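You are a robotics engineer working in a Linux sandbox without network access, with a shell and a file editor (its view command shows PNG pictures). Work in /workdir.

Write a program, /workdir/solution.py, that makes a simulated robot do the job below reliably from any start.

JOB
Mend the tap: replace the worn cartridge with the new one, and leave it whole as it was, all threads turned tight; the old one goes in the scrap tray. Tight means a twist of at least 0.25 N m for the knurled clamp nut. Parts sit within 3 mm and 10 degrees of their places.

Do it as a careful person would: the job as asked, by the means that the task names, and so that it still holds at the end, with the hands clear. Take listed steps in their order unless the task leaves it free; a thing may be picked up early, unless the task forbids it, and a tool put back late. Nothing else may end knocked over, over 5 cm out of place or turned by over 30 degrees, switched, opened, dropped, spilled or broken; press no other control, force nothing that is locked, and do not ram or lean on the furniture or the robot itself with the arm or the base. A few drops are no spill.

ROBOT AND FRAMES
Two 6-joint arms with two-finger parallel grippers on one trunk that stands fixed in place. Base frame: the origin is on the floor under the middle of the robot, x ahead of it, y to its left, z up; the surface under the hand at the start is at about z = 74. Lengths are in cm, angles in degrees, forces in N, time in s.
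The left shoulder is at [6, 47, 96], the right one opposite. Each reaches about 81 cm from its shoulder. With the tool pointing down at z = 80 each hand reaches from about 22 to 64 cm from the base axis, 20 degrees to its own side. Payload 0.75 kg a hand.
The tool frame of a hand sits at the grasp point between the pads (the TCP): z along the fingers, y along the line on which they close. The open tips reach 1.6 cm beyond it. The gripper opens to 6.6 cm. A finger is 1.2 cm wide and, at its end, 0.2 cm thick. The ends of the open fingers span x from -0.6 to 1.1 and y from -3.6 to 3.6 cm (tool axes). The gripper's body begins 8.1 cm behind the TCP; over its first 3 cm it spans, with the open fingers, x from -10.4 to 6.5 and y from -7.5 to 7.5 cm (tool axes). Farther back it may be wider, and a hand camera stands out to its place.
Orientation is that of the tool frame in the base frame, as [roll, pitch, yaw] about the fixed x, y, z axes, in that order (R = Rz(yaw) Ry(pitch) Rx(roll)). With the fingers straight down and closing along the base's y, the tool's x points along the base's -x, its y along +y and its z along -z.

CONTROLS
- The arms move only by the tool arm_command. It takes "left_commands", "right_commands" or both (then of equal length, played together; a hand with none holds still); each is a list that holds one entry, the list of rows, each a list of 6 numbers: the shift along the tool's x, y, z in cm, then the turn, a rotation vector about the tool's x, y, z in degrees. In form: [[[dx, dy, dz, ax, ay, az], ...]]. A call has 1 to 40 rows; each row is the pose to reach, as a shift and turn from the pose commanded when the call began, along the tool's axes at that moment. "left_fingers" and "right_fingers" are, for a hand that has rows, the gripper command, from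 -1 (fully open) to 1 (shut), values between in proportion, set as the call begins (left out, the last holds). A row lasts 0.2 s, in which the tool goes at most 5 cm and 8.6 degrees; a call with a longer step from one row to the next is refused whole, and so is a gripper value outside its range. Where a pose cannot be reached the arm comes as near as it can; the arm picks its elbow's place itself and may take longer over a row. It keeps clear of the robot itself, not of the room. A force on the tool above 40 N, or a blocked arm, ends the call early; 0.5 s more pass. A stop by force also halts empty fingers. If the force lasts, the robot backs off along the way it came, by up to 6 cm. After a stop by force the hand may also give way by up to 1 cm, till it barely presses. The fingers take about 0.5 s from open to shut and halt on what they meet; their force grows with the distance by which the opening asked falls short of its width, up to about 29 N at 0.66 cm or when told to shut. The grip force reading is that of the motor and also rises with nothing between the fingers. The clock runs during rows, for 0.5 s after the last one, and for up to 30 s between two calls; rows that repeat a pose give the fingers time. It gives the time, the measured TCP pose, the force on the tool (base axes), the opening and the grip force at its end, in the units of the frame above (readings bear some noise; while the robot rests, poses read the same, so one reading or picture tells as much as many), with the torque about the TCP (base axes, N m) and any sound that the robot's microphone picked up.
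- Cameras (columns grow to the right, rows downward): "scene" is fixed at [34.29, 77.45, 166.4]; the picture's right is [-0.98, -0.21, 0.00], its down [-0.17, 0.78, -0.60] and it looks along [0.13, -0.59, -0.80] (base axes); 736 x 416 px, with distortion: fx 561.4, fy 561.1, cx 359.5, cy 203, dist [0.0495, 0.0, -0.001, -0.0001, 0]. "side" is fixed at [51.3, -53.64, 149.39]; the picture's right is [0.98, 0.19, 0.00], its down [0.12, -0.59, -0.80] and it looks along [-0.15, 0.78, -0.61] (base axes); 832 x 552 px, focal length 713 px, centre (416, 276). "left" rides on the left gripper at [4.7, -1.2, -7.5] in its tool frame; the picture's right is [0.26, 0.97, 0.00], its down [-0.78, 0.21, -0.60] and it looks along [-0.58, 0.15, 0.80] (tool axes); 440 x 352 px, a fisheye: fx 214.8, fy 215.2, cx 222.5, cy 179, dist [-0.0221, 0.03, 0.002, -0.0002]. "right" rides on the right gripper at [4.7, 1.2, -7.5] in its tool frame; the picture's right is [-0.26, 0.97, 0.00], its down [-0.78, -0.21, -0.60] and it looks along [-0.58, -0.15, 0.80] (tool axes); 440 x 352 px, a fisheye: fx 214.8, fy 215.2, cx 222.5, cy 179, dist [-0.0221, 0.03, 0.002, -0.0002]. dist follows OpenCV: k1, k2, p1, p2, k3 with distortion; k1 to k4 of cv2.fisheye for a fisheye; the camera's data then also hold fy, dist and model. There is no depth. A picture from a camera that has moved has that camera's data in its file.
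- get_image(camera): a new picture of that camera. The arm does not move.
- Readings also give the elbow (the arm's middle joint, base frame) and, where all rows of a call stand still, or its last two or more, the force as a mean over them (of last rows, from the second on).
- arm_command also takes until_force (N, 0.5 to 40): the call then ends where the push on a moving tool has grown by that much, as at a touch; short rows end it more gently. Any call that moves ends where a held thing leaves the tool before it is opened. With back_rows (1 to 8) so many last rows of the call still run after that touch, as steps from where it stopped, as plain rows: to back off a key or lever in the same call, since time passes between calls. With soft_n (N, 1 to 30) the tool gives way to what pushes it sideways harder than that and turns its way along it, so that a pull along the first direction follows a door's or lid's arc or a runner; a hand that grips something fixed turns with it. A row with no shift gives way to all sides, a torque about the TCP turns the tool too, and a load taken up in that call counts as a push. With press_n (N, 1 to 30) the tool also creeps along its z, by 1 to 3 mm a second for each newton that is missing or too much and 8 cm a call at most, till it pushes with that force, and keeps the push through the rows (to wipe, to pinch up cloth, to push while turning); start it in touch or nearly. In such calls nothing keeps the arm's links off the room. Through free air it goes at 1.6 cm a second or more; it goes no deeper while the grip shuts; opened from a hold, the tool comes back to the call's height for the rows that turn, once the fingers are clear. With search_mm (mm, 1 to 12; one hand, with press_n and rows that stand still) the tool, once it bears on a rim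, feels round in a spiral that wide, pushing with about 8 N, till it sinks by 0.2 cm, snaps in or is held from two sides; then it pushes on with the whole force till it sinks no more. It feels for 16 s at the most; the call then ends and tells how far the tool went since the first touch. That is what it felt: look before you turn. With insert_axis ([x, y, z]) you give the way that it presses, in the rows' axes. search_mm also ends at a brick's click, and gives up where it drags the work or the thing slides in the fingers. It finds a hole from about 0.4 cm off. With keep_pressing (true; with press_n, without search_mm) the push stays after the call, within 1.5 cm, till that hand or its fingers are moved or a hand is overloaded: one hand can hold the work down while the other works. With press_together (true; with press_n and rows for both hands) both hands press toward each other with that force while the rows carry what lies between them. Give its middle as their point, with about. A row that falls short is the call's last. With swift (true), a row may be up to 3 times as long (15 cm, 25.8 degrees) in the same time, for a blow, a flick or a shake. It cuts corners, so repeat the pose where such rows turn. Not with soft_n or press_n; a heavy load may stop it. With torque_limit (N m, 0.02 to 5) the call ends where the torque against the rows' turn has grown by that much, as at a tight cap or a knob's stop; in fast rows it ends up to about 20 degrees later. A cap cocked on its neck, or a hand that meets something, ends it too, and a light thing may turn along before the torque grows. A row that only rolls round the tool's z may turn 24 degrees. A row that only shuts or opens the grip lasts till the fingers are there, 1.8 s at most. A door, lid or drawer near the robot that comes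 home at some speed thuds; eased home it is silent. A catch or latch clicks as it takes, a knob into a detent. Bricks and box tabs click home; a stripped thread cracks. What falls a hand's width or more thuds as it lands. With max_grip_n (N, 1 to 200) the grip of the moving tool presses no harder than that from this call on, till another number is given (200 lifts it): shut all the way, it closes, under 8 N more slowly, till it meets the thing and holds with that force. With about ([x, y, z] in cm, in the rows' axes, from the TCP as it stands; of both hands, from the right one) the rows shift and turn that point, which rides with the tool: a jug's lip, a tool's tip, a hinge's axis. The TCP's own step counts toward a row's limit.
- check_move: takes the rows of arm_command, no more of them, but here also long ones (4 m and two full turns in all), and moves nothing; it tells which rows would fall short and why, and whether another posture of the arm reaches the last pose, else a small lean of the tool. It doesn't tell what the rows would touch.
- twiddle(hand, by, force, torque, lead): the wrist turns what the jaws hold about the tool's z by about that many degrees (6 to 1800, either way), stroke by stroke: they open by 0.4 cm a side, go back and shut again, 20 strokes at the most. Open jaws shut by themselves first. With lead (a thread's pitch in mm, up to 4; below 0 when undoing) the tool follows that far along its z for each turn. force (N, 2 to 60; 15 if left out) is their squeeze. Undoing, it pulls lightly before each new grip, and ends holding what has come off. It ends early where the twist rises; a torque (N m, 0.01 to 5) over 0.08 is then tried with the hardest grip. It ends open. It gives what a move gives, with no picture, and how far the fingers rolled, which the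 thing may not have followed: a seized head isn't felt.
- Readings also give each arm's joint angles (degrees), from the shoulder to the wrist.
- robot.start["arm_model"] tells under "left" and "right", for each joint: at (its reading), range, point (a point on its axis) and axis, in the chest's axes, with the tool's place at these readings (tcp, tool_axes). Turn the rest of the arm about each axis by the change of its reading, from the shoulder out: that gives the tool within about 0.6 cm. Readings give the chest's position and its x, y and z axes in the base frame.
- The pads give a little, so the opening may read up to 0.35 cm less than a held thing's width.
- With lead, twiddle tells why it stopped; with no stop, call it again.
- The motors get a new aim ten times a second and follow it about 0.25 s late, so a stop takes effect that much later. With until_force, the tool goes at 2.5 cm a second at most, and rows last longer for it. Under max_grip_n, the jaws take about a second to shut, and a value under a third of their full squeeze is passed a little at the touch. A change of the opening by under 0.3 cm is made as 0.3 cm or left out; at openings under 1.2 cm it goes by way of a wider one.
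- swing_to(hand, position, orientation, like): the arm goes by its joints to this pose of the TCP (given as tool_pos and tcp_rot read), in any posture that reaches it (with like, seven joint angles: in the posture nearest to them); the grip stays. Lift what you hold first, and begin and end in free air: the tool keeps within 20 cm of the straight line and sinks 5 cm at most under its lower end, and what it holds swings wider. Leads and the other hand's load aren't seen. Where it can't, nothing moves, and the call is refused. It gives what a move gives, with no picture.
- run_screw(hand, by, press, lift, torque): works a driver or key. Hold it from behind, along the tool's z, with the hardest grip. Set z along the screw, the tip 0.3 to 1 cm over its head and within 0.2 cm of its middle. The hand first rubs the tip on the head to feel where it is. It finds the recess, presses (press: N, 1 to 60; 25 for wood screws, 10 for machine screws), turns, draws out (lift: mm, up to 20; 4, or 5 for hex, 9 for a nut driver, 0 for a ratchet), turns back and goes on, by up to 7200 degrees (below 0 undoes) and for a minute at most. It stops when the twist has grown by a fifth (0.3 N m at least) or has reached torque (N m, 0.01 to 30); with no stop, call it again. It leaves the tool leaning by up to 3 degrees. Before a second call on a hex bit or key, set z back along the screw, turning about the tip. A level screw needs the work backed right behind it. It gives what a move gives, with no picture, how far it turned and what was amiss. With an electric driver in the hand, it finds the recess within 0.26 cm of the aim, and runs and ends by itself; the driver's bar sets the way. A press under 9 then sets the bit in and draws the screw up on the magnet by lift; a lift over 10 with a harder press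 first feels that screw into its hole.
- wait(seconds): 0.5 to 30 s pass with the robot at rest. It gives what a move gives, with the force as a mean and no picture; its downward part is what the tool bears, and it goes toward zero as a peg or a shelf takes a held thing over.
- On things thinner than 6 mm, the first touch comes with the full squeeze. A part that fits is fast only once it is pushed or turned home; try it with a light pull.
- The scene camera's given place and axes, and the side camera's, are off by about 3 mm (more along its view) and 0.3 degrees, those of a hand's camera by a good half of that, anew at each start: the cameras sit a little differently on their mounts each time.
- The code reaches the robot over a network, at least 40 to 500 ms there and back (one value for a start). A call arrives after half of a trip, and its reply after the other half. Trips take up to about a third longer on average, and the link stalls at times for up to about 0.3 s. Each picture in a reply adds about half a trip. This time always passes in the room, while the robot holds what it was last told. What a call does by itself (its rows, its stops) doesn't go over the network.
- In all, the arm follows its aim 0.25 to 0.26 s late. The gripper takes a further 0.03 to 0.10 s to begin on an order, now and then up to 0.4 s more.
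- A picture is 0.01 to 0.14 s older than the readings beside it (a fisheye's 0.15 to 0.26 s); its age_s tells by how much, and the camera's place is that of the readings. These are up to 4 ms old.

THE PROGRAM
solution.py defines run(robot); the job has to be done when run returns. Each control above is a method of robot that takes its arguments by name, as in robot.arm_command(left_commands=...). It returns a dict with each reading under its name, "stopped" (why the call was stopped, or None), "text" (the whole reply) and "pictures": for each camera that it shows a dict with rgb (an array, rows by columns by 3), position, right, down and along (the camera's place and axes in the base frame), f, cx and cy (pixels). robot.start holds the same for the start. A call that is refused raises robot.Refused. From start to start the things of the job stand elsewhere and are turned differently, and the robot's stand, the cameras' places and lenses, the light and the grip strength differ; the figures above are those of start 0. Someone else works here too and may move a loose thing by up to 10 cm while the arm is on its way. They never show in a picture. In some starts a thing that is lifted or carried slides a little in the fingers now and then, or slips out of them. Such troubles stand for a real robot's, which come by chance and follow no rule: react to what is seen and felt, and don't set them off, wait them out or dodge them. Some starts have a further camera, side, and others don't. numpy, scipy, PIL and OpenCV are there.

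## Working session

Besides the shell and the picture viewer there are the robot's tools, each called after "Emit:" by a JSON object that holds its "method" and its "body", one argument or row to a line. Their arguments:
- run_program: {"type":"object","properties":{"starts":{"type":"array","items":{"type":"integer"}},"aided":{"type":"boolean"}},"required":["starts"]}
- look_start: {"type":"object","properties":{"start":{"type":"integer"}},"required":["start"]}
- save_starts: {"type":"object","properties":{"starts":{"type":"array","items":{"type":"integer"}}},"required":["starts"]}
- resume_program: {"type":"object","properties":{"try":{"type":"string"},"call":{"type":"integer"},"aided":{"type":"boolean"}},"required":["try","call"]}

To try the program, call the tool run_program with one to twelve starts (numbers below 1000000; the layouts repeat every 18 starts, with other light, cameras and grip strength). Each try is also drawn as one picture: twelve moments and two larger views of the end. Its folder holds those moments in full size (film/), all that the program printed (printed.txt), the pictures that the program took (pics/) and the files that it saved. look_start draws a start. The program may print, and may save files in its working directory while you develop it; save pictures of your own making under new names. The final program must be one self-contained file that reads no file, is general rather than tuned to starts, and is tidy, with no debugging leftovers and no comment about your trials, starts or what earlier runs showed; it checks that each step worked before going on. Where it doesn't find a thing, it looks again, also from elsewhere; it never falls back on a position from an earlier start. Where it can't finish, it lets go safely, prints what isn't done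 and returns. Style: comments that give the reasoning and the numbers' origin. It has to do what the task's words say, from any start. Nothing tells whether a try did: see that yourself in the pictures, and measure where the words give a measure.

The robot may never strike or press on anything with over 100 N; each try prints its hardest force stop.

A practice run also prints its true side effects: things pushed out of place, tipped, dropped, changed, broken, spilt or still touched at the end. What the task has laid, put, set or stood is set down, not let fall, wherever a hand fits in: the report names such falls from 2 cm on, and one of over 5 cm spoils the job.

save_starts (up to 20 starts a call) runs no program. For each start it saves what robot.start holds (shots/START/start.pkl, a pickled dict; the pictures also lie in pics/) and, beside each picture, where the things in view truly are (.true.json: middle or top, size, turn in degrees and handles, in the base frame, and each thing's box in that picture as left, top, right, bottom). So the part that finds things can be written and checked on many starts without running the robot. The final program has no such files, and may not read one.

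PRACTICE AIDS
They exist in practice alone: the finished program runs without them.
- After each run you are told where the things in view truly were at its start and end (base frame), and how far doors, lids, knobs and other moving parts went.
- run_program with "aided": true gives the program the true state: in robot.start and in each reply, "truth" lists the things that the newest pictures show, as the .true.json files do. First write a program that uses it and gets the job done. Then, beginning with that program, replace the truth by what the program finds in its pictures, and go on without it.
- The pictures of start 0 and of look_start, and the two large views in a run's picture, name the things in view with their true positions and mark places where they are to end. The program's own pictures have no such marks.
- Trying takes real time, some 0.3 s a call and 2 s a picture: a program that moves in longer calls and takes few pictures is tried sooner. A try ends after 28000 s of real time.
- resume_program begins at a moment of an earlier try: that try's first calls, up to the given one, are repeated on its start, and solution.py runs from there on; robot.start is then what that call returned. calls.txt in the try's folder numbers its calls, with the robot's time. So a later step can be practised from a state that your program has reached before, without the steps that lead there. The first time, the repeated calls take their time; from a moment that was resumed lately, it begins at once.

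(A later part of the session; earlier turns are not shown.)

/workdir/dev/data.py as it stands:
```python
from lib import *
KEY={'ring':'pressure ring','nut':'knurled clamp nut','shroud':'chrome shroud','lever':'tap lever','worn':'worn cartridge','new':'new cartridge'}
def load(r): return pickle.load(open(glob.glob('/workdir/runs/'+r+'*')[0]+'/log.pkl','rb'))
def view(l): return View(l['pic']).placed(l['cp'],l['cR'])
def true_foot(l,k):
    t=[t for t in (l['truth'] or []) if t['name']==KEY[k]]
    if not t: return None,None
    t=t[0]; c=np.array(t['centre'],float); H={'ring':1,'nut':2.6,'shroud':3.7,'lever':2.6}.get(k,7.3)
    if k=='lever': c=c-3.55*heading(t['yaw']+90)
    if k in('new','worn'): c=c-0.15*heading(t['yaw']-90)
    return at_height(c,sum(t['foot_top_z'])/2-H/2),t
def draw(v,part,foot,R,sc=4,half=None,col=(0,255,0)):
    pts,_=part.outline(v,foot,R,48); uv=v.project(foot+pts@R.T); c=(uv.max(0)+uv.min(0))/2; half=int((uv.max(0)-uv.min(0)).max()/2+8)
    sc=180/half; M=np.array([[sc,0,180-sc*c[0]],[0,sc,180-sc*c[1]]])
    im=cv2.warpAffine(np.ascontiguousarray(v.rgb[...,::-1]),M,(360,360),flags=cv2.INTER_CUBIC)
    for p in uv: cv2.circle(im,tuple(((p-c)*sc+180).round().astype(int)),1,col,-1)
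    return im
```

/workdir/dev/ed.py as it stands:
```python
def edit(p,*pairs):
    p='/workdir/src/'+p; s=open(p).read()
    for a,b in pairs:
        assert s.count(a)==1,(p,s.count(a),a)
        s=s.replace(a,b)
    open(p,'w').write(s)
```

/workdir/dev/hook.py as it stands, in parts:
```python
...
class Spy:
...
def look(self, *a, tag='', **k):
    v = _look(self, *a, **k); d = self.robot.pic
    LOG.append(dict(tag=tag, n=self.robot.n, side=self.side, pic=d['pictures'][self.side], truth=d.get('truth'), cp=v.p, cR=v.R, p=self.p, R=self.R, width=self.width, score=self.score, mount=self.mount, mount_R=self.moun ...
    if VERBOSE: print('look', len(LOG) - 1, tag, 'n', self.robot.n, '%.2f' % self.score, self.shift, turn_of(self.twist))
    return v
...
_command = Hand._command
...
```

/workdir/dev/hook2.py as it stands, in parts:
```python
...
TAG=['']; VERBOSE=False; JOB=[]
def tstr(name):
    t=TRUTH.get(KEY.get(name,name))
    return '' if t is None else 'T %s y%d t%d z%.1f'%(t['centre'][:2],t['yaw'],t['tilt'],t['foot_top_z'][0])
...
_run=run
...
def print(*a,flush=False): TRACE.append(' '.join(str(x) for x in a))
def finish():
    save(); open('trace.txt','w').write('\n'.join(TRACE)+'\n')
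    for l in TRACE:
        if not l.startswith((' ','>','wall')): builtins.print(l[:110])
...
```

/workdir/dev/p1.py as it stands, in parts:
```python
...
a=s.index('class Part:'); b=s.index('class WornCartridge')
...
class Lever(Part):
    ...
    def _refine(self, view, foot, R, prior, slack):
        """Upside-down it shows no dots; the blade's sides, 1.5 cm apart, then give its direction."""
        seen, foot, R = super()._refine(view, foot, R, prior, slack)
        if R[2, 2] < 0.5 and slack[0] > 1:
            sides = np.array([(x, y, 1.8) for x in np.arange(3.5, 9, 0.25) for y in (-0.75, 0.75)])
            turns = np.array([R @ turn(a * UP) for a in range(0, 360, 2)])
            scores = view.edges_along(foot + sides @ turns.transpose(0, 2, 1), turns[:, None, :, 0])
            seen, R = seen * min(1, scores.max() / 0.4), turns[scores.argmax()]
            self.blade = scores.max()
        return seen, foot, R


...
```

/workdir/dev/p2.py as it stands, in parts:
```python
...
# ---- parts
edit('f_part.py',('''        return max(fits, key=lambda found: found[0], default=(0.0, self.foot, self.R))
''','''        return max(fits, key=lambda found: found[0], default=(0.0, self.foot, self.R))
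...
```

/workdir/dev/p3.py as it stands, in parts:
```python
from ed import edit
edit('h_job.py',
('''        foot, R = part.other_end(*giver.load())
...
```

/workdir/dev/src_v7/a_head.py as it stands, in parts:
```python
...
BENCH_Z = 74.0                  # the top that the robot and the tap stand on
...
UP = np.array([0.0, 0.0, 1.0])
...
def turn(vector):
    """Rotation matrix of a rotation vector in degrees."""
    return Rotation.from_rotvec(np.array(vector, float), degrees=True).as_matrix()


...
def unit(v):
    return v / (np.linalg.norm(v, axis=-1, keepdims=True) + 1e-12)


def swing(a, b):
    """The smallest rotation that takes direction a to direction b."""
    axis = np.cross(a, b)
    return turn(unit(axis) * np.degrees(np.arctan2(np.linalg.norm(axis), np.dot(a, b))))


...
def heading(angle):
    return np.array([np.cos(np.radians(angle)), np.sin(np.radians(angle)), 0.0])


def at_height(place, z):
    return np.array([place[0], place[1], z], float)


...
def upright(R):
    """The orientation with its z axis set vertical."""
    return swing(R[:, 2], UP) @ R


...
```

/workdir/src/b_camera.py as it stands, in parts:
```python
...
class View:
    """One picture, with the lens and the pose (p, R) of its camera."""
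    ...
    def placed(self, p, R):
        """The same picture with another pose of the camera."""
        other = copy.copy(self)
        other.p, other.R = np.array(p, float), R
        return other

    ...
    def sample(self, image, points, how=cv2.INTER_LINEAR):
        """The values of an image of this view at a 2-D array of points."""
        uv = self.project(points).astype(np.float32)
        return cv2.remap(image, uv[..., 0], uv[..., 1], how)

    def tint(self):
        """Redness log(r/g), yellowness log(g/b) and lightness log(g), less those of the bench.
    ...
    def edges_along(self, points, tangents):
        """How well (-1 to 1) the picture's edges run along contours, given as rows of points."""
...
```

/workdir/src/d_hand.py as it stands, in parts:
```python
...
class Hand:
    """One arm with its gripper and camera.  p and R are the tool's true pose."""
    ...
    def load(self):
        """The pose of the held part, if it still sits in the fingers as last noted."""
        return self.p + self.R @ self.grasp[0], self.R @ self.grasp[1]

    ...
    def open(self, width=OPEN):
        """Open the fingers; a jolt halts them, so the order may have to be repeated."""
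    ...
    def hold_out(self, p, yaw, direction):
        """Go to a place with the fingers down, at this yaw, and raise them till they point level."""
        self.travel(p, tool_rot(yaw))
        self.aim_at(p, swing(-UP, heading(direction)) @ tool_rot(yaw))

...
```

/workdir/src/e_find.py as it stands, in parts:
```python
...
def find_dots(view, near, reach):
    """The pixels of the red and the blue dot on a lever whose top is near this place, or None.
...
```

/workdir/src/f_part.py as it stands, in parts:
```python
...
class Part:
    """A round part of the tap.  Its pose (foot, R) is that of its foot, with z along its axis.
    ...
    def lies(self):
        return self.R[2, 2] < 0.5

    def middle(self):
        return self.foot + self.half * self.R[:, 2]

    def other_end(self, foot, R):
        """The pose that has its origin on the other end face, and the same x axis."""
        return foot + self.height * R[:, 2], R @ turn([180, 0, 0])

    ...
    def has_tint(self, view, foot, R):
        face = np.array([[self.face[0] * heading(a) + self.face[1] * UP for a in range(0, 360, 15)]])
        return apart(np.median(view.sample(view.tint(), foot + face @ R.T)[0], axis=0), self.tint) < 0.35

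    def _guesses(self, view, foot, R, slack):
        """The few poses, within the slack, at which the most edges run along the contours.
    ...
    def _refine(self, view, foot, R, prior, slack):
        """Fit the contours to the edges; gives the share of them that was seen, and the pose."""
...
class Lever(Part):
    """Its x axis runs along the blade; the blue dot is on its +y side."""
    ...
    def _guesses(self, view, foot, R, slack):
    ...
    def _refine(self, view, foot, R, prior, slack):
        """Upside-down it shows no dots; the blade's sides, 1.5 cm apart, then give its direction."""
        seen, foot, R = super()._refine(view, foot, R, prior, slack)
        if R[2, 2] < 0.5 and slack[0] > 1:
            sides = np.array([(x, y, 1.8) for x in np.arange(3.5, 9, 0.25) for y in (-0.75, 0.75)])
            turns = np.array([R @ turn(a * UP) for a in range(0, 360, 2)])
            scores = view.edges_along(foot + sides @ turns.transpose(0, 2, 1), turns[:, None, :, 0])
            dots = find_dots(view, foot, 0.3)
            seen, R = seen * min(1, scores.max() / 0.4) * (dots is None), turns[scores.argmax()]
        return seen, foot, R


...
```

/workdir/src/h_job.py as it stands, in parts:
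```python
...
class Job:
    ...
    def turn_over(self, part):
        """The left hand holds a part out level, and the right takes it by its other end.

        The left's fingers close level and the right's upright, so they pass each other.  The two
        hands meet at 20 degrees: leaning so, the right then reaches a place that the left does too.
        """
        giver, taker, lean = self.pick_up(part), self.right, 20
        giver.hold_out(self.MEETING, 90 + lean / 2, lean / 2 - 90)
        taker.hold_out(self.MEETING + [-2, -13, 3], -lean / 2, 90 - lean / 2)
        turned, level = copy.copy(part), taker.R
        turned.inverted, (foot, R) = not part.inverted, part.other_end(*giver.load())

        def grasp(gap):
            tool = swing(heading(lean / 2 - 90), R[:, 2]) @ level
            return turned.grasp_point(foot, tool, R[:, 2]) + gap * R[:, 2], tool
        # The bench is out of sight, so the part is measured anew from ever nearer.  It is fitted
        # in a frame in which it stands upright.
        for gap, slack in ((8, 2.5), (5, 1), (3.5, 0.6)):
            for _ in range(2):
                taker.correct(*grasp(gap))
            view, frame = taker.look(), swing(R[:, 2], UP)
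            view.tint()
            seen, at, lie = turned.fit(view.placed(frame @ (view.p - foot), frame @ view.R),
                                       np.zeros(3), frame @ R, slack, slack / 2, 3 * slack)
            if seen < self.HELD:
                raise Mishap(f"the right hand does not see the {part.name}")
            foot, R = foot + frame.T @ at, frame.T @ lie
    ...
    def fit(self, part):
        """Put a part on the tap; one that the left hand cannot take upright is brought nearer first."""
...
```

View /workdir/runs/043_start3/film.png

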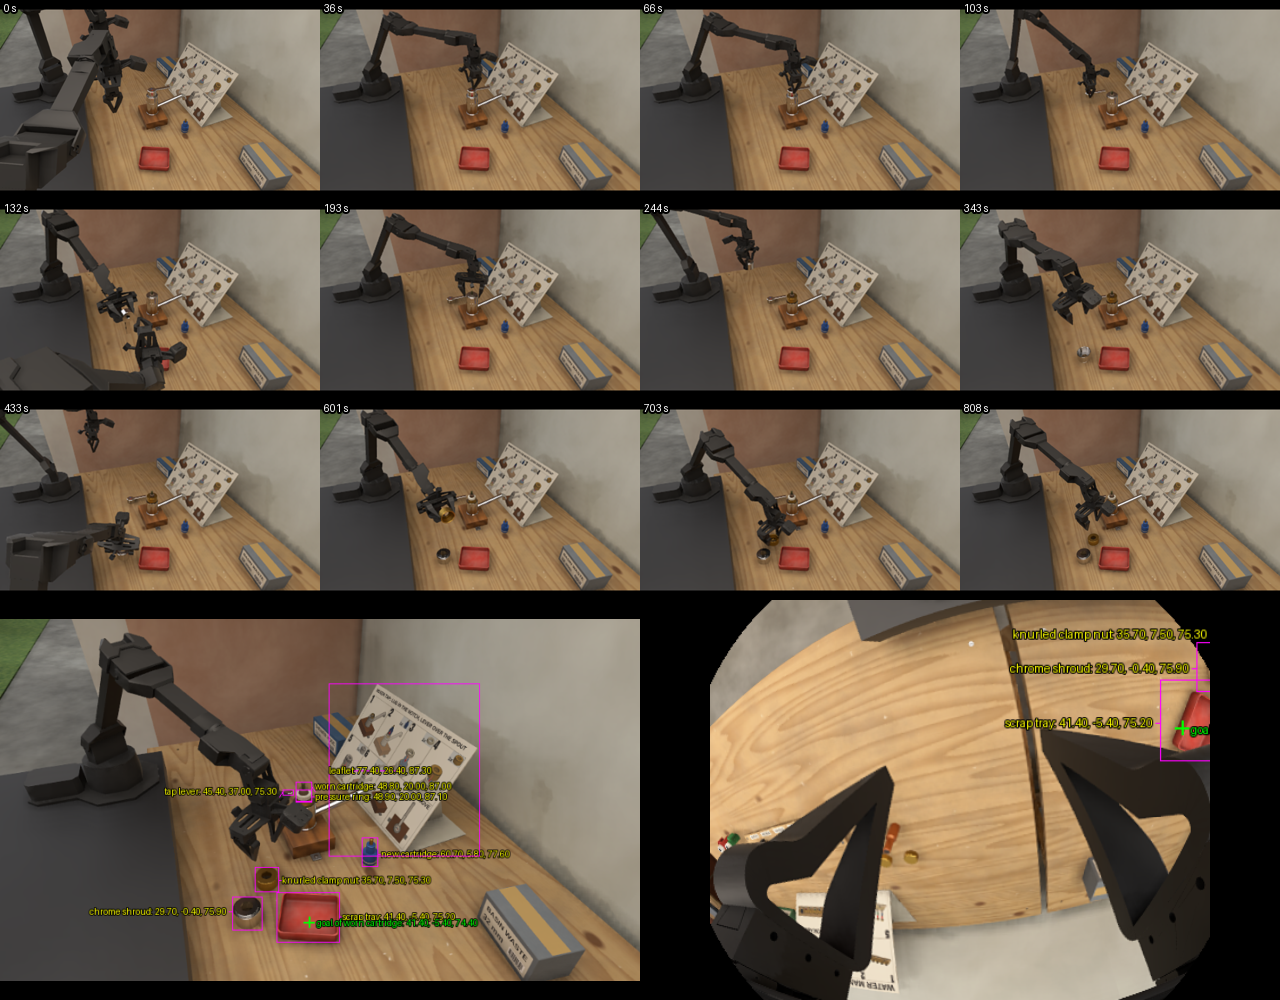

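```bash
cd /workdir && cat > dev/lg.py <<'EOF'
"""lg.py RUN i j k ...: sheet of the logged hand pictures, with the fits drawn"""
import sys,pickle,glob,numpy as np,cv2
exec(open('/workdir/dev/srcload.py').read())
run=sys.argv[1]; L=pickle.load(open(glob.glob(f'/workdir/runs/{run}*/log.pkl')[0],'rb'))
out='v/a.png'; ims=[]
for i in map(int,sys.argv[2:]):
    e=L[i]; v=View(e['pic']).placed(e['cp'],e['cR']); im=cv2.resize(v.rgb,None,fx=1.45,fy=1.45,interpolation=cv2.INTER_CUBIC).copy()
    cv2.putText(im,'%d %s'%(i,e['tag']),(5,15),0,0.5,(255,255,0),1); ims.append(im)
n=min(3,len(ims))
while len(ims)%n: ims.append(ims[0]*0)
cv2.imwrite('/workdir/'+out,np.vstack([np.hstack(ims[k:k+n]) for k in range(0,len(ims),n)])[...,::-1])
EOF
cat > dev/srcload.py <<'EOF'
import glob as _g
exec(''.join(open(f).read() for f in sorted(_g.glob('/workdir/src/*.py'))))
np.set_printoptions(precision=2, suppress=True, linewidth=200)
EOF
python3 dev/lg.py 043 11 20 22 23 25 30
```

```text
(no output)
```

View /workdir/v/a.png

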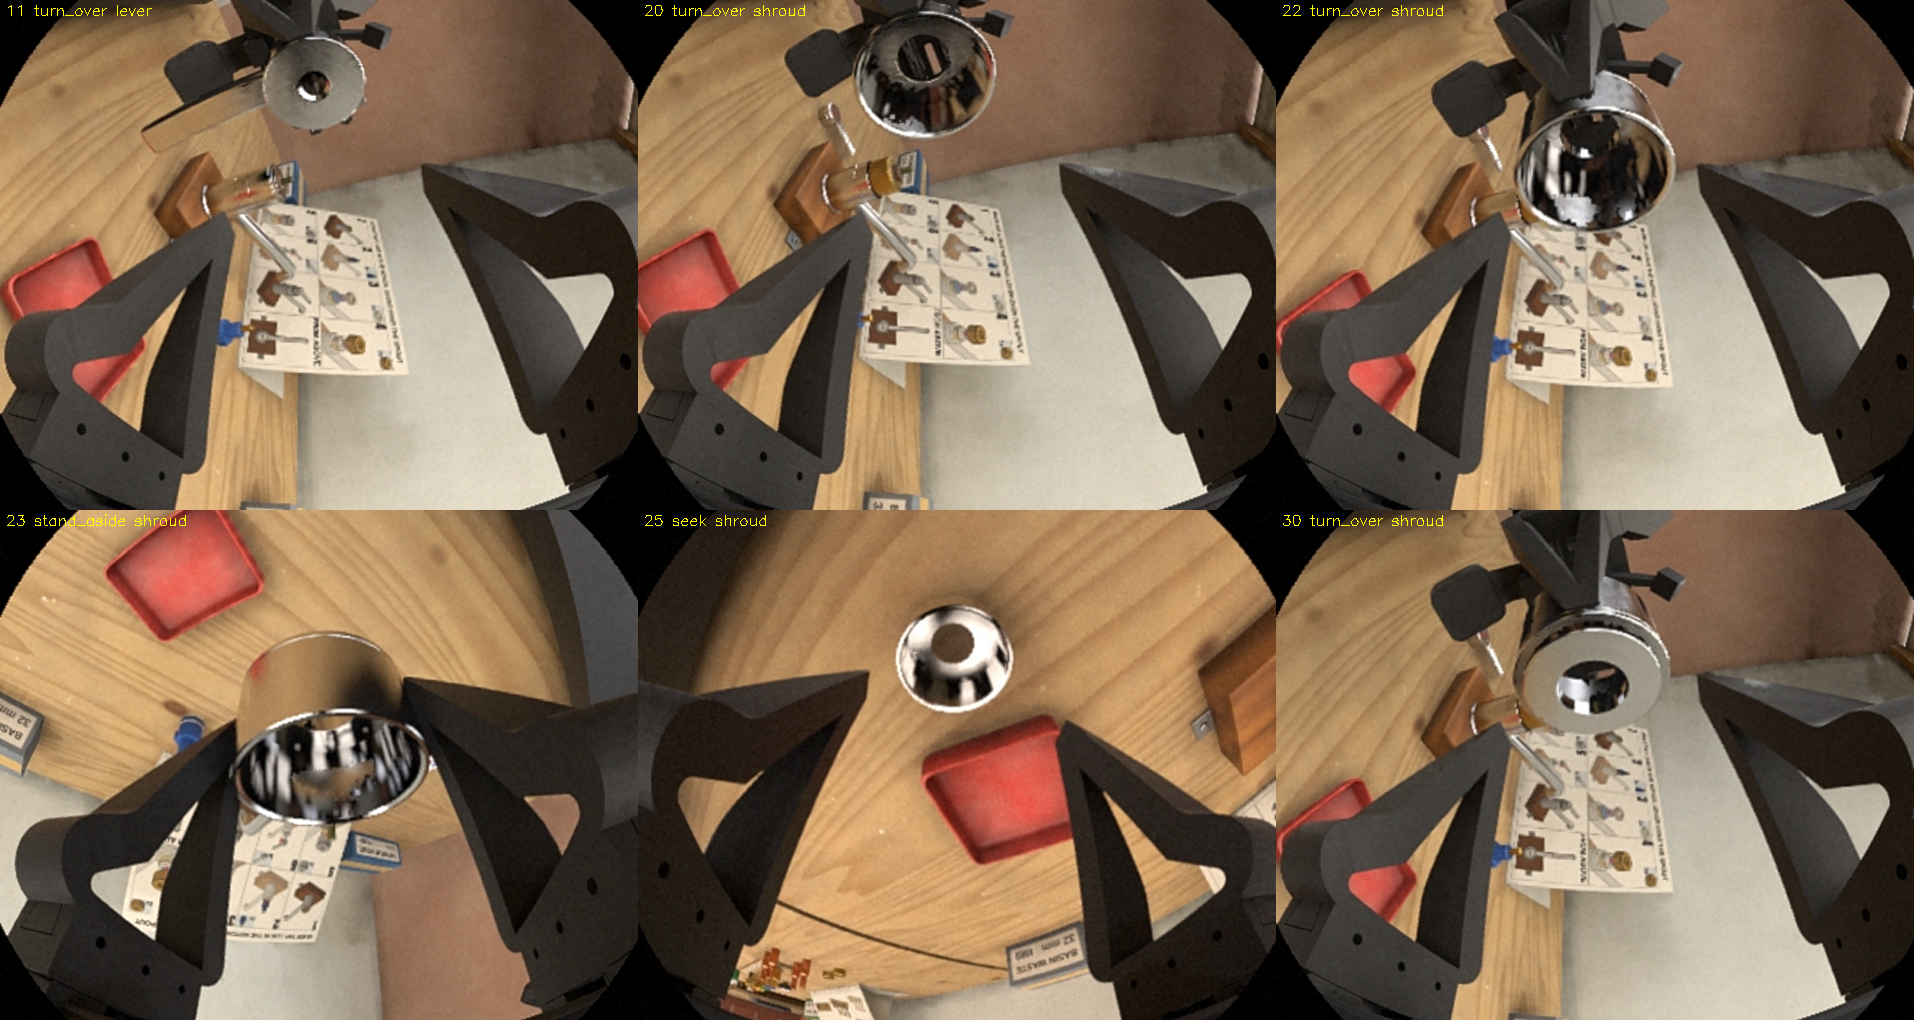

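```bash
cd /workdir && cat dev/t55.py | head -50; cat > dev/t60.py <<'EOF'
exec(open('/workdir/dev/srcload.py').read())
import pickle
L=pickle.load(open('/workdir/runs/043_start3/log.pkl','rb'))
e=L[11]; v=View(e['pic']).placed(e['cp'],e['cR']); v.tint()
print(e['fits'][0][1:6], e['score'])
print(e['p'], e['truth'][0] if e['truth'] else None)
for t in e['truth']: print(t['name'],t.get('centre'))
EOF
python3 dev/t60.py
```

```text
from data import *
from multiprocessing import Pool
D=pickle.load(open('drops.pkl','rb'))
P={'lever':Lever,'shroud':Shroud,'nut':Nut}
def one(i):
    l=D[i]; k=l['k']
    if k not in P: return None
    p=P[k](); v=view(l); c=np.array(l['t']['centre'],float); p.foot=c; d=np.linalg.norm(c-v.p); tilt=l['t']['tilt']
    reach=5 if k=='lever' else 2.5
    a=p.fit(v,at_height(c,74),np.eye(3),reach,.15,1.5,False); b=p.fit(v,at_height(c,74),np.eye(3),reach,.15,1.5,True)
    y=p.fit_lying(v,c,reach) if p.waist else (0,c,np.eye(3))
    return (k,tilt,l['id'],d,a,b,y,c,l['t']['yaw'],getattr(p,'blade',0))
if __name__=='__main__':
    R=[r for r in Pool(8).map(one,range(len(D))) if r]
    for k,tilt,i,d,a,b,y,c,yaw,bl in sorted(R,key=lambda r:(r[0],r[1],r[3]>22)):
        best=max((a,b,y),key=lambda x:x[0])
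        print(k,tilt,i.ljust(6),'d%.0f'%d,'up %.2f inv %.2f ly %.2f'%(a[0],b[0],y[0]),(best[1]-c)[:2].round(1),'x %.0f z %.0f'%(bearing(best[2][:,0]),bearing(best[2][:,2])),'T',yaw)
(array([0., 0., 0.]), array([[ 0.17,  0.99,  0.  ],
       [-0.99,  0.17, -0.  ],
       [-0.  ,  0.  ,  1.  ]]), 2.5, 1.25, 7.5) 0.8699289816226042
[35.66 -9.01 98.09] {'name': 'new cartridge', 'centre': [60.7, 5.8, 77.6], 'size': [3.5, 3.8, 7.3], 'yaw': 14.0, 'tilt': 0, 'foot_top_z': [74.0, 81.3]}
new cartridge [60.7, 5.8, 77.6]
chrome shroud [49.0, 20.0, 87.0]
tap lever [32.5, -2.3, 95.1]
worn cartridge [48.9, 20.0, 86.9]
mixer scrap None
scrap tray [41.4, -5.4, 75.2]
```

```bash
cd /workdir && cat >> dev/t60.py <<'EOF'
p=Lever(); p.inverted=True
ax=heading(-80); R=np.c_[-UP,np.cross(ax,-UP),ax]
foot=np.array([33.,-0.2,98.6])
fr=swing(ax,UP); w=v.placed(fr@(v.p-foot),fr@v.R)
start=p.other_end(np.zeros(3),fr@R); slack=np.array([2.5,2.5,1.25,7.5,7.5])
for g in p._guesses(w,*start,slack[:3]):
    s,f,Q=Part._refine(p,w,g[1],g[2],start[0],slack)
    sides = np.array([(x, y, 1.8) for x in np.arange(3.5, 9, 0.25) for y in (-0.75, 0.75)])
    turns = np.array([Q @ turn(a * UP) for a in range(0, 360, 2)])
    scores = w.edges_along(f + sides @ turns.transpose(0, 2, 1), turns[:, None, :, 0])
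    face = np.array([[p.face[0] * heading(a) + p.face[1] * UP for a in range(0, 360, 15)]])
    print(g[0],s,f,scores.max(),scores.argmax(),find_dots(w,f,0.3),np.median(w.sample(w.tint(), f + face @ Q.T)[0], axis=0))
EOF
python3 dev/t60.py | tail -4
```

```text
0.5036172636755759 0.7604166865348816 [-0.64 -0.09  2.69] 0.7524919572272686 179 [[225.34  57.08]
 [210.68  60.98]] [-0.17 -0.27 -0.36]
0.4442969344554273 0.75 [-0.64 -0.1   2.69] 0.7507771034332064 179 [[225.34  57.08]
 [210.68  60.98]] [-0.17 -0.27 -0.35]
```

```bash
cd /workdir && cat > dev/p4.py <<'EOF'
from ed import edit
edit('f_part.py',
('''            dots = find_dots(view, foot, 0.3)
            seen, R = seen * min(1, scores.max() / 0.4) * (dots is None), turns[scores.argmax()]
''','''            seen, R = seen * min(1, scores.max() / 0.4), turns[scores.argmax()]
'''),
('''        face = np.array([[self.face[0] * heading(a) + self.face[1] * UP for a in range(0, 360, 15)]])
''','''        radius, z = self.face[0], self.face[1] if R[2, 2] > -0.5 else 0
        face = np.array([[at_height(radius * heading(a), z) for a in range(0, 360, 15)]])
'''))
EOF
cd dev && python3 p4.py && cat data.py | head -30 && time python3 t55.py > t55b.txt; cat t55b.txt
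```

```text
from lib import *
KEY={'ring':'pressure ring','nut':'knurled clamp nut','shroud':'chrome shroud','lever':'tap lever','worn':'worn cartridge','new':'new cartridge'}
def load(r): return pickle.load(open(glob.glob('/workdir/runs/'+r+'*')[0]+'/log.pkl','rb'))
def view(l): return View(l['pic']).placed(l['cp'],l['cR'])
def true_foot(l,k):
    t=[t for t in (l['truth'] or []) if t['name']==KEY[k]]
    if not t: return None,None
    t=t[0]; c=np.array(t['centre'],float); H={'ring':1,'nut':2.6,'shroud':3.7,'lever':2.6}.get(k,7.3)
    if k=='lever': c=c-3.55*heading(t['yaw']+90)
    if k in('new','worn'): c=c-0.15*heading(t['yaw']-90)
    return at_height(c,sum(t['foot_top_z'])/2-H/2),t
def draw(v,part,foot,R,sc=4,half=None,col=(0,255,0)):
    pts,_=part.outline(v,foot,R,48); uv=v.project(foot+pts@R.T); c=(uv.max(0)+uv.min(0))/2; half=int((uv.max(0)-uv.min(0)).max()/2+8)
    sc=180/half; M=np.array([[sc,0,180-sc*c[0]],[0,sc,180-sc*c[1]]])
    im=cv2.warpAffine(np.ascontiguousarray(v.rgb[...,::-1]),M,(360,360),flags=cv2.INTER_CUBIC)
    for p in uv: cv2.circle(im,tuple(((p-c)*sc+180).round().astype(int)),1,col,-1)
    return im
lever 0 0/7    d32 up 0.54 inv 0.65 ly 0.00 [-4.3  0.2] x -8 z 17 T -100.0
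lever 0 11/7   d32 up 0.71 inv 0.72 ly 0.00 [-3.5 -0.1] x -6 z -173 T -98.0
lever 0 11/10  d31 up 0.62 inv 0.71 ly 0.00 [-3.9 -0.4] x -2 z 170 T -92.0
lever 0 11/13  d31 up 0.70 inv 0.68 ly 0.00 [-3.4 -0.6] x 1 z 2 T -89.0
lever 0 3/7    d32 up 0.27 inv 0.48 ly 0.00 [-2.9  2. ] x -26 z -29 T -117.0
lever 0 4/7    d31 up 0.73 inv 0.55 ly 0.00 [-3.6  1. ] x -23 z -19 T -112.0
lever 0 4/10   d31 up 0.72 inv 0.54 ly 0.00 [-3.4  1.3] x -30 z -9 T -118.0
lever 0 4/13   d31 up 0.69 inv 0.55 ly 0.00 [-3.5  1.2] x -28 z -2 T -117.0
lever 0 6/7    d34 up 0.70 inv 0.57 ly 0.00 [-0.8 -3.7] x 76 z 31 T -14.0
lever 0 62/8   d32 up 0.70 inv 0.53 ly 0.00 [-3.9  1.8] x -19 z -15 T -110.0
lever 0 62/11  d31 up 0.71 inv 0.65 ly 0.00 [-3.8  2. ] x -22 z -7 T -112.0
lever 0 63/7   d31 up 0.75 inv 0.58 ly 0.00 [-3.3  0.7] x -20 z -14 T -113.0
lever 0 63/10  d31 up 0.75 inv 0.56 ly 0.00 [-3.1  1. ] x -27 z -16 T -117.0
lever 0 63/13  d31 up 0.72 inv 0.55 ly 0.00 [-3.4  0.4] x -17 z -10 T -107.0
lever 90 0/10   d33 up 0.00 inv 0.49 ly 0.00 [-4.2  0. ] x 0 z -12 T -174.0
lever 90 2/7    d35 up 0.48 inv 0.58 ly 0.00 [3.2 3.8] x -144 z 3 T 48.0
lever 180 1/11   d16 up 0.11 inv 0.94 ly 0.00 [-2.2 -2.1] x 38 z -99 T 128.0
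lever 180 1/12   d15 up 0.18 inv 0.96 ly 0.00 [-2.2 -2.1] x 38 z -93 T 128.0
lever 180 1/13   d15 up 0.11 inv 0.96 ly 0.00 [-2.2 -2.1] x 38 z -95 T 128.0
lever 180 10/11  d16 up 0.00 inv 0.67 ly 0.00 [ 2.  -2.1] x 130 z 151 T -140.0
lever 180 10/12  d16 up 0.00 inv 0.53 ly 0.00 [ 2.  -2.1] x 130 z 176 T -140.0
lever 180 10/13  d17 up 0.00 inv 0.83 ly 0.00 [ 2.1 -2.2] x 130 z -115 T -140.0
lever 180 10/14  d16 up 0.00 inv 0.42 ly 0.00 [-3.5  3.7] x -56 z 139 T -140.0
lever 180 3/14   d17 up 0.00 inv 0.48 ly 0.00 [-3.9  2.9] x -40 z 133 T -126.0
lever 180 3/15   d16 up 0.00 inv 0.51 ly 0.00 [ 1.8 -0.6] x 144 z -67 T -126.0
lever 180 3/16   d16 up 0.31 inv 0.80 ly 0.00 [ 3.2 -1.5] x 144 z -142 T -126.0
lever 180 3/17   d16 up 0.00 inv 0.50 ly 0.00 [1.4 0.5] x 150 z 112 T -126.0
lever 180 5/11   d16 up 0.00 inv 0.82 ly 0.00 [-3.3 -0.2] x -0 z 37 T 91.0
lever 180 6/14   d16 up 0.00 inv 0.83 ly 0.00 [ 3.7 -0.1] x -176 z -95 T -87.0
lever 180 6/15   d17 up 0.00 inv 0.89 ly 0.00 [ 3.7 -0.1] x -176 z 8 T -87.0
lever 180 6/16   d17 up 0.00 inv 0.86 ly 0.00 [ 3.7 -0.1] x -176 z 12 T -87.0
lever 180 6/17   d17 up 0.00 inv 0.79 ly 0.00 [ 3.7 -0.1] x -176 z 29 T -87.0
lever 180 62/18  d17 up 0.00 inv 0.37 ly 0.00 [0.5 1.6] x -14 z -147 T -91.0
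lever 180 62/19  d17 up 0.00 inv 0.46 ly 0.00 [3.1 0.5] x -180 z -69 T -91.0
lever 180 62/20  d17 up 0.00 inv 0.58 ly 0.00 [3.1 0.6] x -180 z 160 T -91.0
lever 180 62/21  d17 up 0.00 inv 0.54 ly 0.00 [3.1 0.6] x -180 z 169 T -91.0
lever 180 1/7    d32 up 0.00 inv 0.91 ly 0.00 [-2.2 -2.1] x 38 z -25 T 128.0
lever 180 1/8    d29 up 0.00 inv 0.91 ly 0.00 [-2.2 -2.1] x 38 z -72 T 128.0
lever 180 1/9    d28 up 0.00 inv 0.97 ly 0.00 [-2.2 -2.1] x 38 z 2 T 128.0
lever 180 1/10   d29 up 0.00 inv 0.90 ly 0.00 [-2.2 -2.1] x 38 z -57 T 128.0
lever 180 10/7   d29 up 0.00 inv 0.85 ly 0.00 [ 2.1 -2.1] x 130 z 70 T -140.0
lever 180 10/8   d29 up 0.00 inv 0.93 ly 0.00 [ 2.1 -2.1] x 130 z -2 T -140.0
lever 180 10/9   d29 up 0.00 inv 0.89 ly 0.00 [ 2.1 -2.1] x 130 z -27 T -140.0
lever 180 10/10  d29 up 0.00 inv 0.89 ly 0.00 [ 2.1 -2.1] x 130 z -54 T -140.0
lever 180 3/10   d30 up 0.00 inv 0.91 ly 0.00 [ 3.2 -1.6] x 144 z -130 T -126.0
lever 180 3/11   d32 up 0.00 inv 0.79 ly 0.00 [ 3.1 -1.6] x 144 z -78 T -126.0
lever 180 3/12   d32 up 0.00 inv 0.85 ly 0.00 [ 3.2 -1.6] x 144 z 10 T -126.0
lever 180 3/13   d29 up 0.27 inv 0.91 ly 0.00 [ 3.1 -1.6] x 144 z -0 T -126.0
lever 180 5/7    d34 up 0.00 inv 0.85 ly 0.00 [-3.3 -0.2] x 0 z 172 T 91.0
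lever 180 5/8    d29 up 0.00 inv 1.00 ly 0.00 [-3.3 -0.2] x -0 z 63 T 91.0
lever 180 5/9    d29 up 0.00 inv 0.92 ly 0.00 [-3.3 -0.2] x -0 z -135 T 91.0
lever 180 5/10   d29 up 0.00 inv 0.99 ly 0.00 [-3.3 -0.2] x -0 z 29 T 91.0
lever 180 6/10   d29 up 0.00 inv 0.86 ly 0.00 [ 3.7 -0. ] x -176 z 140 T -87.0
lever 180 6/11   d28 up 0.00 inv 0.98 ly 0.00 [ 3.7 -0. ] x -176 z 148 T -87.0
lever 180 6/12   d29 up 0.00 inv 0.83 ly 0.00 [ 3.7 -0.1] x -176 z 18 T -87.0
lever 180 6/13   d30 up 0.00 inv 0.89 ly 0.00 [ 3.7 -0.1] x -176 z -10 T -87.0
lever 180 62/14  d30 up 0.17 inv 0.88 ly 0.00 [3.2 0.6] x -180 z 96 T -91.0
lever 180 62/15  d29 up 0.00 inv 1.00 ly 0.00 [3.1 0.6] x 180 z -173 T -91.0
lever 180 62/16  d30 up 0.00 inv 0.84 ly 0.00 [3.1 0.5] x 178 z -92 T -91.0
lever 180 62/17  d30 up 0.00 inv 1.00 ly 0.00 [3.1 0.5] x 180 z 32 T -91.0
nut 0 0/21   d32 up 1.00 inv 0.52 ly 0.00 [-0.5 -0.2] x 0 z 178 T -54.0
nut 0 0/24   d31 up 0.99 inv 0.44 ly 0.45 [-0.6 -0.3] x -0 z 8 T -51.0
nut 0 3/32   d30 up 1.00 inv 0.52 ly 0.46 [0.3 0.5] x -0 z 55 T -84.0
nut 0 5/26   d30 up 1.00 inv 0.54 ly 0.55 [ 0.3 -0.2] x 0 z -33 T -79.0
nut 0 5/29   d30 up 0.99 inv 0.56 ly 0.51 [ 0.4 -0.1] x 0 z 140 T -79.0
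nut 0 63/28  d30 up 1.00 inv 0.51 ly 0.52 [ 0.1 -0.7] x -0 z 2 T -77.0
nut 134 3/39   d15 up 0.55 inv 0.50 ly 0.75 [ 1.8 -1.9] x 66 z 154 T 134.0
nut 134 3/40   d15 up 0.53 inv 0.50 ly 0.56 [-0.1 -2. ] x -1 z 89 T 134.0
nut 134 3/41   d14 up 0.49 inv 0.51 ly 0.00 [-1.   0.6] x -0 z -131 T 134.0
nut 134 3/42   d14 up 0.44 inv 0.47 ly 0.45 [-0.9  0.6] x 0 z 110 T 134.0
nut 134 3/35   d29 up 0.62 inv 0.52 ly 0.00 [-0.1 -0.5] x 0 z -26 T 134.0
nut 134 3/36   d27 up 0.52 inv 0.48 ly 0.61 [-2.3 -1.1] x -22 z 68 T 134.0
nut 134 3/37   d28 up 0.57 inv 0.47 ly 0.00 [ 0.2 -0. ] x -0 z -128 T 134.0
nut 134 3/38   d27 up 0.62 inv 0.54 ly 0.00 [1.  1.5] x -0 z 21 T 134.0
nut 180 0/32   d15 up 0.60 inv 0.84 ly 0.45 [-0.6 -0.3] x -0 z -142 T -80.0
nut 180 0/33   d18 up 0.46 inv 0.46 ly 0.48 [-1.5  0.2] x 71 z -21 T -80.0
nut 180 0/34   d16 up 0.46 inv 0.82 ly 0.52 [-0.6 -0.3] x -0 z -160 T -80.0
nut 180 0/35   d16 up 0.59 inv 0.81 ly 0.43 [-0.7 -0.3] x -0 z -98 T -80.0
nut 180 4/29   d15 up 0.69 inv 0.84 ly 0.53 [-0.3 -0.5] x -0 z -173 T 104.0
nut 180 4/30   d16 up 0.45 inv 0.76 ly 0.00 [-0.4 -0.4] x -0 z -147 T 104.0
nut 180 4/31   d16 up 0.51 inv 0.76 ly 0.00 [-0.3 -0.5] x -0 z 0 T 104.0
nut 180 4/32   d16 up 0.51 inv 0.75 ly 0.52 [-0.3 -0.5] x -0 z 77 T 104.0
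nut 180 5/36   d17 up 0.48 inv 0.81 ly 0.50 [ 0.4 -0. ] x -0 z -167 T -95.0
nut 180 5/37   d18 up 0.52 inv 0.55 ly 0.48 [0.2 0.1] x 0 z -40 T -95.0
nut 180 5/38   d16 up 0.51 inv 0.87 ly 0.00 [ 0.4 -0.1] x -0 z -100 T -95.0
nut 180 5/39   d16 up 0.54 inv 0.76 ly 0.00 [ 0.4 -0.1] x -0 z -147 T -95.0
nut 180 63/35  d16 up 0.51 inv 0.70 ly 0.52 [ 0.1 -0.8] x -0 z -158 T 98.0
nut 180 63/36  d16 up 0.51 inv 0.80 ly 0.65 [ 0.1 -0.9] x 0 z 170 T 98.0
nut 180 63/37  d16 up 0.55 inv 0.80 ly 0.49 [ 0.2 -0.8] x -0 z 5 T 98.0
nut 180 63/38  d16 up 0.53 inv 0.75 ly 0.50 [ 0.1 -0.8] x -0 z -98 T 98.0
nut 180 0/28   d34 up 0.57 inv 0.71 ly 0.55 [-0.7 -0.2] x 0 z -29 T -80.0
nut 180 0/29   d29 up 0.86 inv 0.97 ly 0.58 [-0.6 -0.3] x 0 z 136 T -80.0
nut 180 0/30   d28 up 0.93 inv 0.95 ly 0.46 [-0.6 -0.3] x -0 z -134 T -80.0
nut 180 0/31   d28 up 0.78 inv 0.92 ly 0.00 [-0.6 -0.3] x -0 z -177 T -80.0
nut 180 4/25   d30 up 0.77 inv 0.83 ly 0.61 [-0.4 -0.5] x -0 z -113 T 104.0
nut 180 4/26   d29 up 0.83 inv 0.86 ly 0.55 [-0.3 -0.5] x -0 z -155 T 104.0
nut 180 4/27   d31 up 0.75 inv 0.78 ly 0.60 [-0.3 -0.4] x 0 z -19 T 104.0
nut 180 4/28   d28 up 0.84 inv 0.96 ly 0.00 [-0.3 -0.5] x -0 z 75 T 104.0
nut 180 5/32   d29 up 0.84 inv 0.90 ly 0.00 [ 0.4 -0.1] x -0 z -177 T -95.0
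nut 180 5/33   d28 up 0.91 inv 0.95 ly 0.00 [ 0.4 -0.1] x -0 z -146 T -95.0
nut 180 5/34   d29 up 0.83 inv 0.88 ly 0.00 [ 0.4 -0.1] x 0 z 147 T -95.0
nut 180 5/35   d29 up 0.89 inv 0.84 ly 0.00 [ 0.4 -0.2] x 0 z 129 T -95.0
nut 180 63/31  d32 up 0.71 inv 0.80 ly 0.59 [ 0.1 -0.9] x -0 z 87 T 98.0
nut 180 63/32  d29 up 0.76 inv 0.99 ly 0.56 [ 0.1 -0.8] x 0 z -30 T 98.0
nut 180 63/33  d29 up 0.84 inv 0.90 ly 0.64 [ 0.1 -0.9] x -0 z -115 T 98.0
nut 180 63/34  d29 up 0.85 inv 0.90 ly 0.67 [ 0.1 -0.9] x 0 z 156 T 98.0
shroud 0 0/12   d30 up 0.81 inv 0.49 ly 0.48 [-0.6 -0.2] x -0 z 27 T -163.0
shroud 0 0/15   d30 up 0.79 inv 0.49 ly 0.52 [-0.5 -0.2] x -0 z -112 T -161.0
shroud 0 0/18   d43 up 0.88 inv 0.69 ly 0.56 [-0.6 -0.3] x -0 z 12 T -178.0
shroud 0 10/16  d30 up 0.91 inv 0.52 ly 0.53 [-0.2  0.6] x 0 z 159 T -158.0
shroud 0 3/19   d29 up 0.77 inv 0.52 ly 0.50 [0.3 0.5] x 0 z 153 T -166.0
shroud 0 5/13   d30 up 0.81 inv 0.45 ly 0.52 [ 0.3 -0.2] x 0 z -3 T -165.0
shroud 0 62/23  d31 up 0.77 inv 0.51 ly 0.50 [-0.4  0.7] x -0 z -175 T -163.0
shroud 0 62/26  d30 up 0.78 inv 0.51 ly 0.58 [-0.5  0.7] x 0 z 165 T -159.0
shroud 0 63/15  d30 up 0.84 inv 0.51 ly 0.64 [ 0.1 -0.7] x -0 z -170 T -159.0
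shroud 90 4/19   d17 up 0.33 inv 0.38 ly 0.70 [-2.1 -1. ] x -70 z 15 T -77.0
shroud 90 4/20   d17 up 0.30 inv 0.33 ly 0.82 [-2.2 -1. ] x -78 z 14 T -77.0
shroud 90 4/21   d17 up 0.33 inv 0.41 ly 0.78 [-2.1 -1. ] x -70 z 13 T -77.0
shroud 90 4/22   d17 up 0.37 inv 0.39 ly 0.67 [-2.3 -0.5] x -75 z 15 T -77.0
shroud 90 5/20   d14 up 0.46 inv 0.43 ly 0.87 [ 2.2 -0.1] x 87 z 175 T -95.0
shroud 90 5/21   d14 up 0.37 inv 0.34 ly 0.87 [ 2.2 -0.3] x 84 z 175 T -95.0
shroud 90 5/22   d15 up 0.40 inv 0.40 ly 0.90 [ 2.2 -0.2] x 82 z 175 T -95.0
shroud 90 5/23   d15 up 0.40 inv 0.41 ly 0.83 [ 2.2 -0.1] x 81 z 175 T -95.0
shroud 90 63/22  d15 up 0.47 inv 0.39 ly 0.83 [1.3 0.8] x -40 z -130 T -41.0
shroud 90 63/23  d15 up 0.40 inv 0.42 ly 0.89 [1.2 0.8] x -41 z -131 T -41.0
shroud 90 63/24  d15 up 0.44 inv 0.37 ly 0.81 [1.3 0.8] x -40 z -130 T -41.0
shroud 90 63/25  d15 up 0.43 inv 0.52 ly 0.84 [1.2 0.7] x -40 z -130 T -41.0
shroud 90 1/15   d37 up 0.61 inv 0.67 ly 0.86 [ 2.2 -0.5] x 84 z 166 T 75.0
shroud 90 1/16   d31 up 0.52 inv 0.54 ly 0.75 [ 2.1 -0.4] x 84 z 166 T 75.0
shroud 90 1/17   d28 up 0.48 inv 0.54 ly 0.47 [ 0.2 -0. ] x -0 z 42 T 75.0
shroud 90 1/18   d28 up 0.44 inv 0.46 ly 0.67 [1.9 1.4] x -21 z -110 T 75.0
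shroud 90 4/15   d35 up 0.60 inv 0.62 ly 0.74 [-2. -1.] x -70 z 13 T -77.0
shroud 90 4/16   d28 up 0.42 inv 0.41 ly 0.45 [-1.3  3.1] x 14 z -76 T -77.0
shroud 90 4/17   d27 up 0.45 inv 0.40 ly 0.41 [-1.3  0.4] x 0 z 166 T -77.0
shroud 90 4/18   d27 up 0.41 inv 0.37 ly 0.47 [0.1 3.4] x 4 z -86 T -77.0
shroud 90 5/16   d28 up 0.49 inv 0.46 ly 0.63 [0.8 1.8] x -8 z -98 T -95.0
shroud 90 5/17   d27 up 0.45 inv 0.53 ly 0.65 [0.8 1.9] x -9 z -99 T -95.0
shroud 90 5/18   d29 up 0.55 inv 0.48 ly 0.83 [ 2.2 -0.1] x 82 z 176 T -95.0
shroud 90 5/19   d30 up 0.52 inv 0.51 ly 0.82 [ 2.2 -0.2] x 85 z 175 T -95.0
shroud 90 63/18  d33 up 0.55 inv 0.57 ly 0.60 [-2.5  1.6] x 55 z -40 T -41.0
shroud 90 63/19  d28 up 0.52 inv 0.53 ly 0.60 [0.2 1. ] x 50 z -40 T -41.0
shroud 90 63/20  d27 up 0.52 inv 0.43 ly 0.63 [-1.6  0.1] x 46 z -41 T -41.0
shroud 90 63/21  d27 up 0.46 inv 0.47 ly 0.53 [-3.  2.] x 56 z -29 T -41.0
shroud 180 3/26   d15 up 0.57 inv 0.88 ly 0.60 [0.3 0.4] x 0 z -89 T -152.0
shroud 180 3/27   d15 up 0.57 inv 0.76 ly 0.55 [0.3 0.4] x -0 z 72 T -152.0
shroud 180 3/28   d15 up 0.56 inv 0.74 ly 0.57 [0.4 0.4] x -0 z 32 T -152.0
shroud 180 3/29   d15 up 0.54 inv 0.81 ly 0.55 [0.3 0.4] x 0 z -3 T -152.0
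shroud 180 62/33  d17 up 0.49 inv 0.76 ly 0.49 [-0.8  0.7] x 0 z 147 T 20.0
shroud 180 62/34  d16 up 0.48 inv 0.67 ly 0.59 [-0.7  0.8] x 0 z 175 T 20.0
shroud 180 62/35  d16 up 0.56 inv 0.84 ly 0.46 [-0.7  0.8] x 0 z -32 T 20.0
shroud 180 62/36  d16 up 0.60 inv 0.92 ly 0.48 [-0.7  0.8] x 0 z -53 T 20.0
shroud 180 3/22   d33 up 0.62 inv 0.67 ly 0.64 [0.4 0.3] x 0 z 90 T -152.0
shroud 180 3/23   d28 up 0.55 inv 0.83 ly 0.67 [0.4 0.4] x -0 z -100 T -152.0
shroud 180 3/24   d28 up 0.60 inv 0.69 ly 0.50 [0.3 0.4] x 0 z -48 T -152.0
shroud 180 3/25   d28 up 0.59 inv 0.67 ly 0.54 [0.3 0.4] x 0 z -18 T -152.0
shroud 180 62/29  d38 up 0.65 inv 0.77 ly 0.44 [-0.5  0.6] x -0 z 87 T 20.0
shroud 180 62/30  d28 up 0.60 inv 0.76 ly 0.53 [-0.6  0.7] x 0 z -82 T 20.0
shroud 180 62/31  d30 up 0.53 inv 0.76 ly 0.60 [-0.8  0.8] x 0 z -56 T 20.0
shroud 180 62/32  d28 up 0.60 inv 0.76 ly 0.52 [-0.7  0.8] x -0 z 9 T 20.0
real	0m47.589s
user	1m31.988s
sys	0m1.698s
```

```bash
cd /workdir && cat > dev/p5.py <<'EOF'
from ed import edit
edit('f_part.py',
('''            seen, R = seen * min(1, scores.max() / 0.4), turns[scores.argmax()]
        return seen, foot, R
''','''            seen, R = seen * min(1, scores.max() / 0.4), turns[scores.argmax()]
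        return seen, foot, R

    def identify(self, view, near, reach):
        """Its two ends have much the same outline; where the dots show too, it is upright."""
        found = self.fit(view, at_height(near, BENCH_Z), np.eye(3), reach, 0.15, 1.5, False)
        return (*found, False) if found[0] > 0.5 else super().identify(view, near, reach)
'''))
edit('h_job.py',
('''        taker.hold_out(self.MEETING + [-2, -13, 3], -lean / 2, 90 - lean / 2)
''','''        giver.look()
        taker.hold_out(self.MEETING + [-2, -13, 3], -lean / 2, 90 - lean / 2)
'''),
('''        # The bench is out of sight, so the part is measured anew from ever nearer.  It is fitted
        # in a frame in which it stands upright.
        for gap, slack in ((8, 2.5), (5, 1), (3.5, 0.6)):
''','''        # Level cameras see little of the bench, so the part is measured anew from ever nearer.
        # It is fitted in a frame in which it stands upright.
        for gap, slack in ((8, 3.5), (5, 1), (3.5, 0.6)):
'''))
EOF
cat > dev/hook10.py <<'EOF'


# practice only: let parts fall at random moments while they are carried
PLAN={}; RNG=[None]; PARTS=('lever','shroud','clamp nut','pressure ring','worn cartridge','new cartridge'); ODDS=(3,2,2,1,1,1); COUNT=3
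_nudge=Hand.nudge
def nudge(self,shift,rotation=(0,0,0)):
    name=self.part.name if self.grasp else None
    if name in PLAN and np.linalg.norm(shift)>3:
        PLAN[name]-=1
        if PLAN[name]<0:
            del PLAN[name]; f=RNG[0].uniform(0.05,0.9); shift=np.array(shift); rotation=np.array(rotation)
            _nudge(self,shift*f,rotation*f); foot=self.load()[0]; d=self.aim_R.T@unit(shift)*min(1.5,np.linalg.norm(shift)*(1-f)/4)
            self._command([np.r_[d*i,0,0,0] for i in (1,2,3,4,4,4)],**{self.side+'_fingers':1-2*min(6.6,self.part.width+0.6)/6.6})
            print('DROP',name,'in',TAG[0],'from',foot.round(0))
            self._command([np.zeros(6)]*3,**{self.side+'_fingers':1}); print('   (still held)'); return
    _nudge(self,shift,rotation)
Hand.nudge=nudge
_seek=Job.seek
def seek(self,part):
    try: _seek(self,part)
    finally: print('FOUND',part.name,part.middle().round(1),'lies' if part.lies() else 'inverted' if part.inverted else 'upright',tstr(part.name))
Job.seek=seek
def run(robot):
    rng=RNG[0]=np.random.default_rng(int(robot.start['left_tool_pos'][0]*1000))
    for name in rng.choice(PARTS,COUNT,replace=False,p=np.array(ODDS)/sum(ODDS)): PLAN[name]=int(rng.choice([0,1,2,4,5,6] if name!='new cartridge' else [0,1,2]))
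    try: _run(Spy(robot))
    finally: finish()
EOF
cd dev && python3 p5.py && ./mk.sh hook.py hook2.py hook10.py
```

```text
2167 ../solution.py
```

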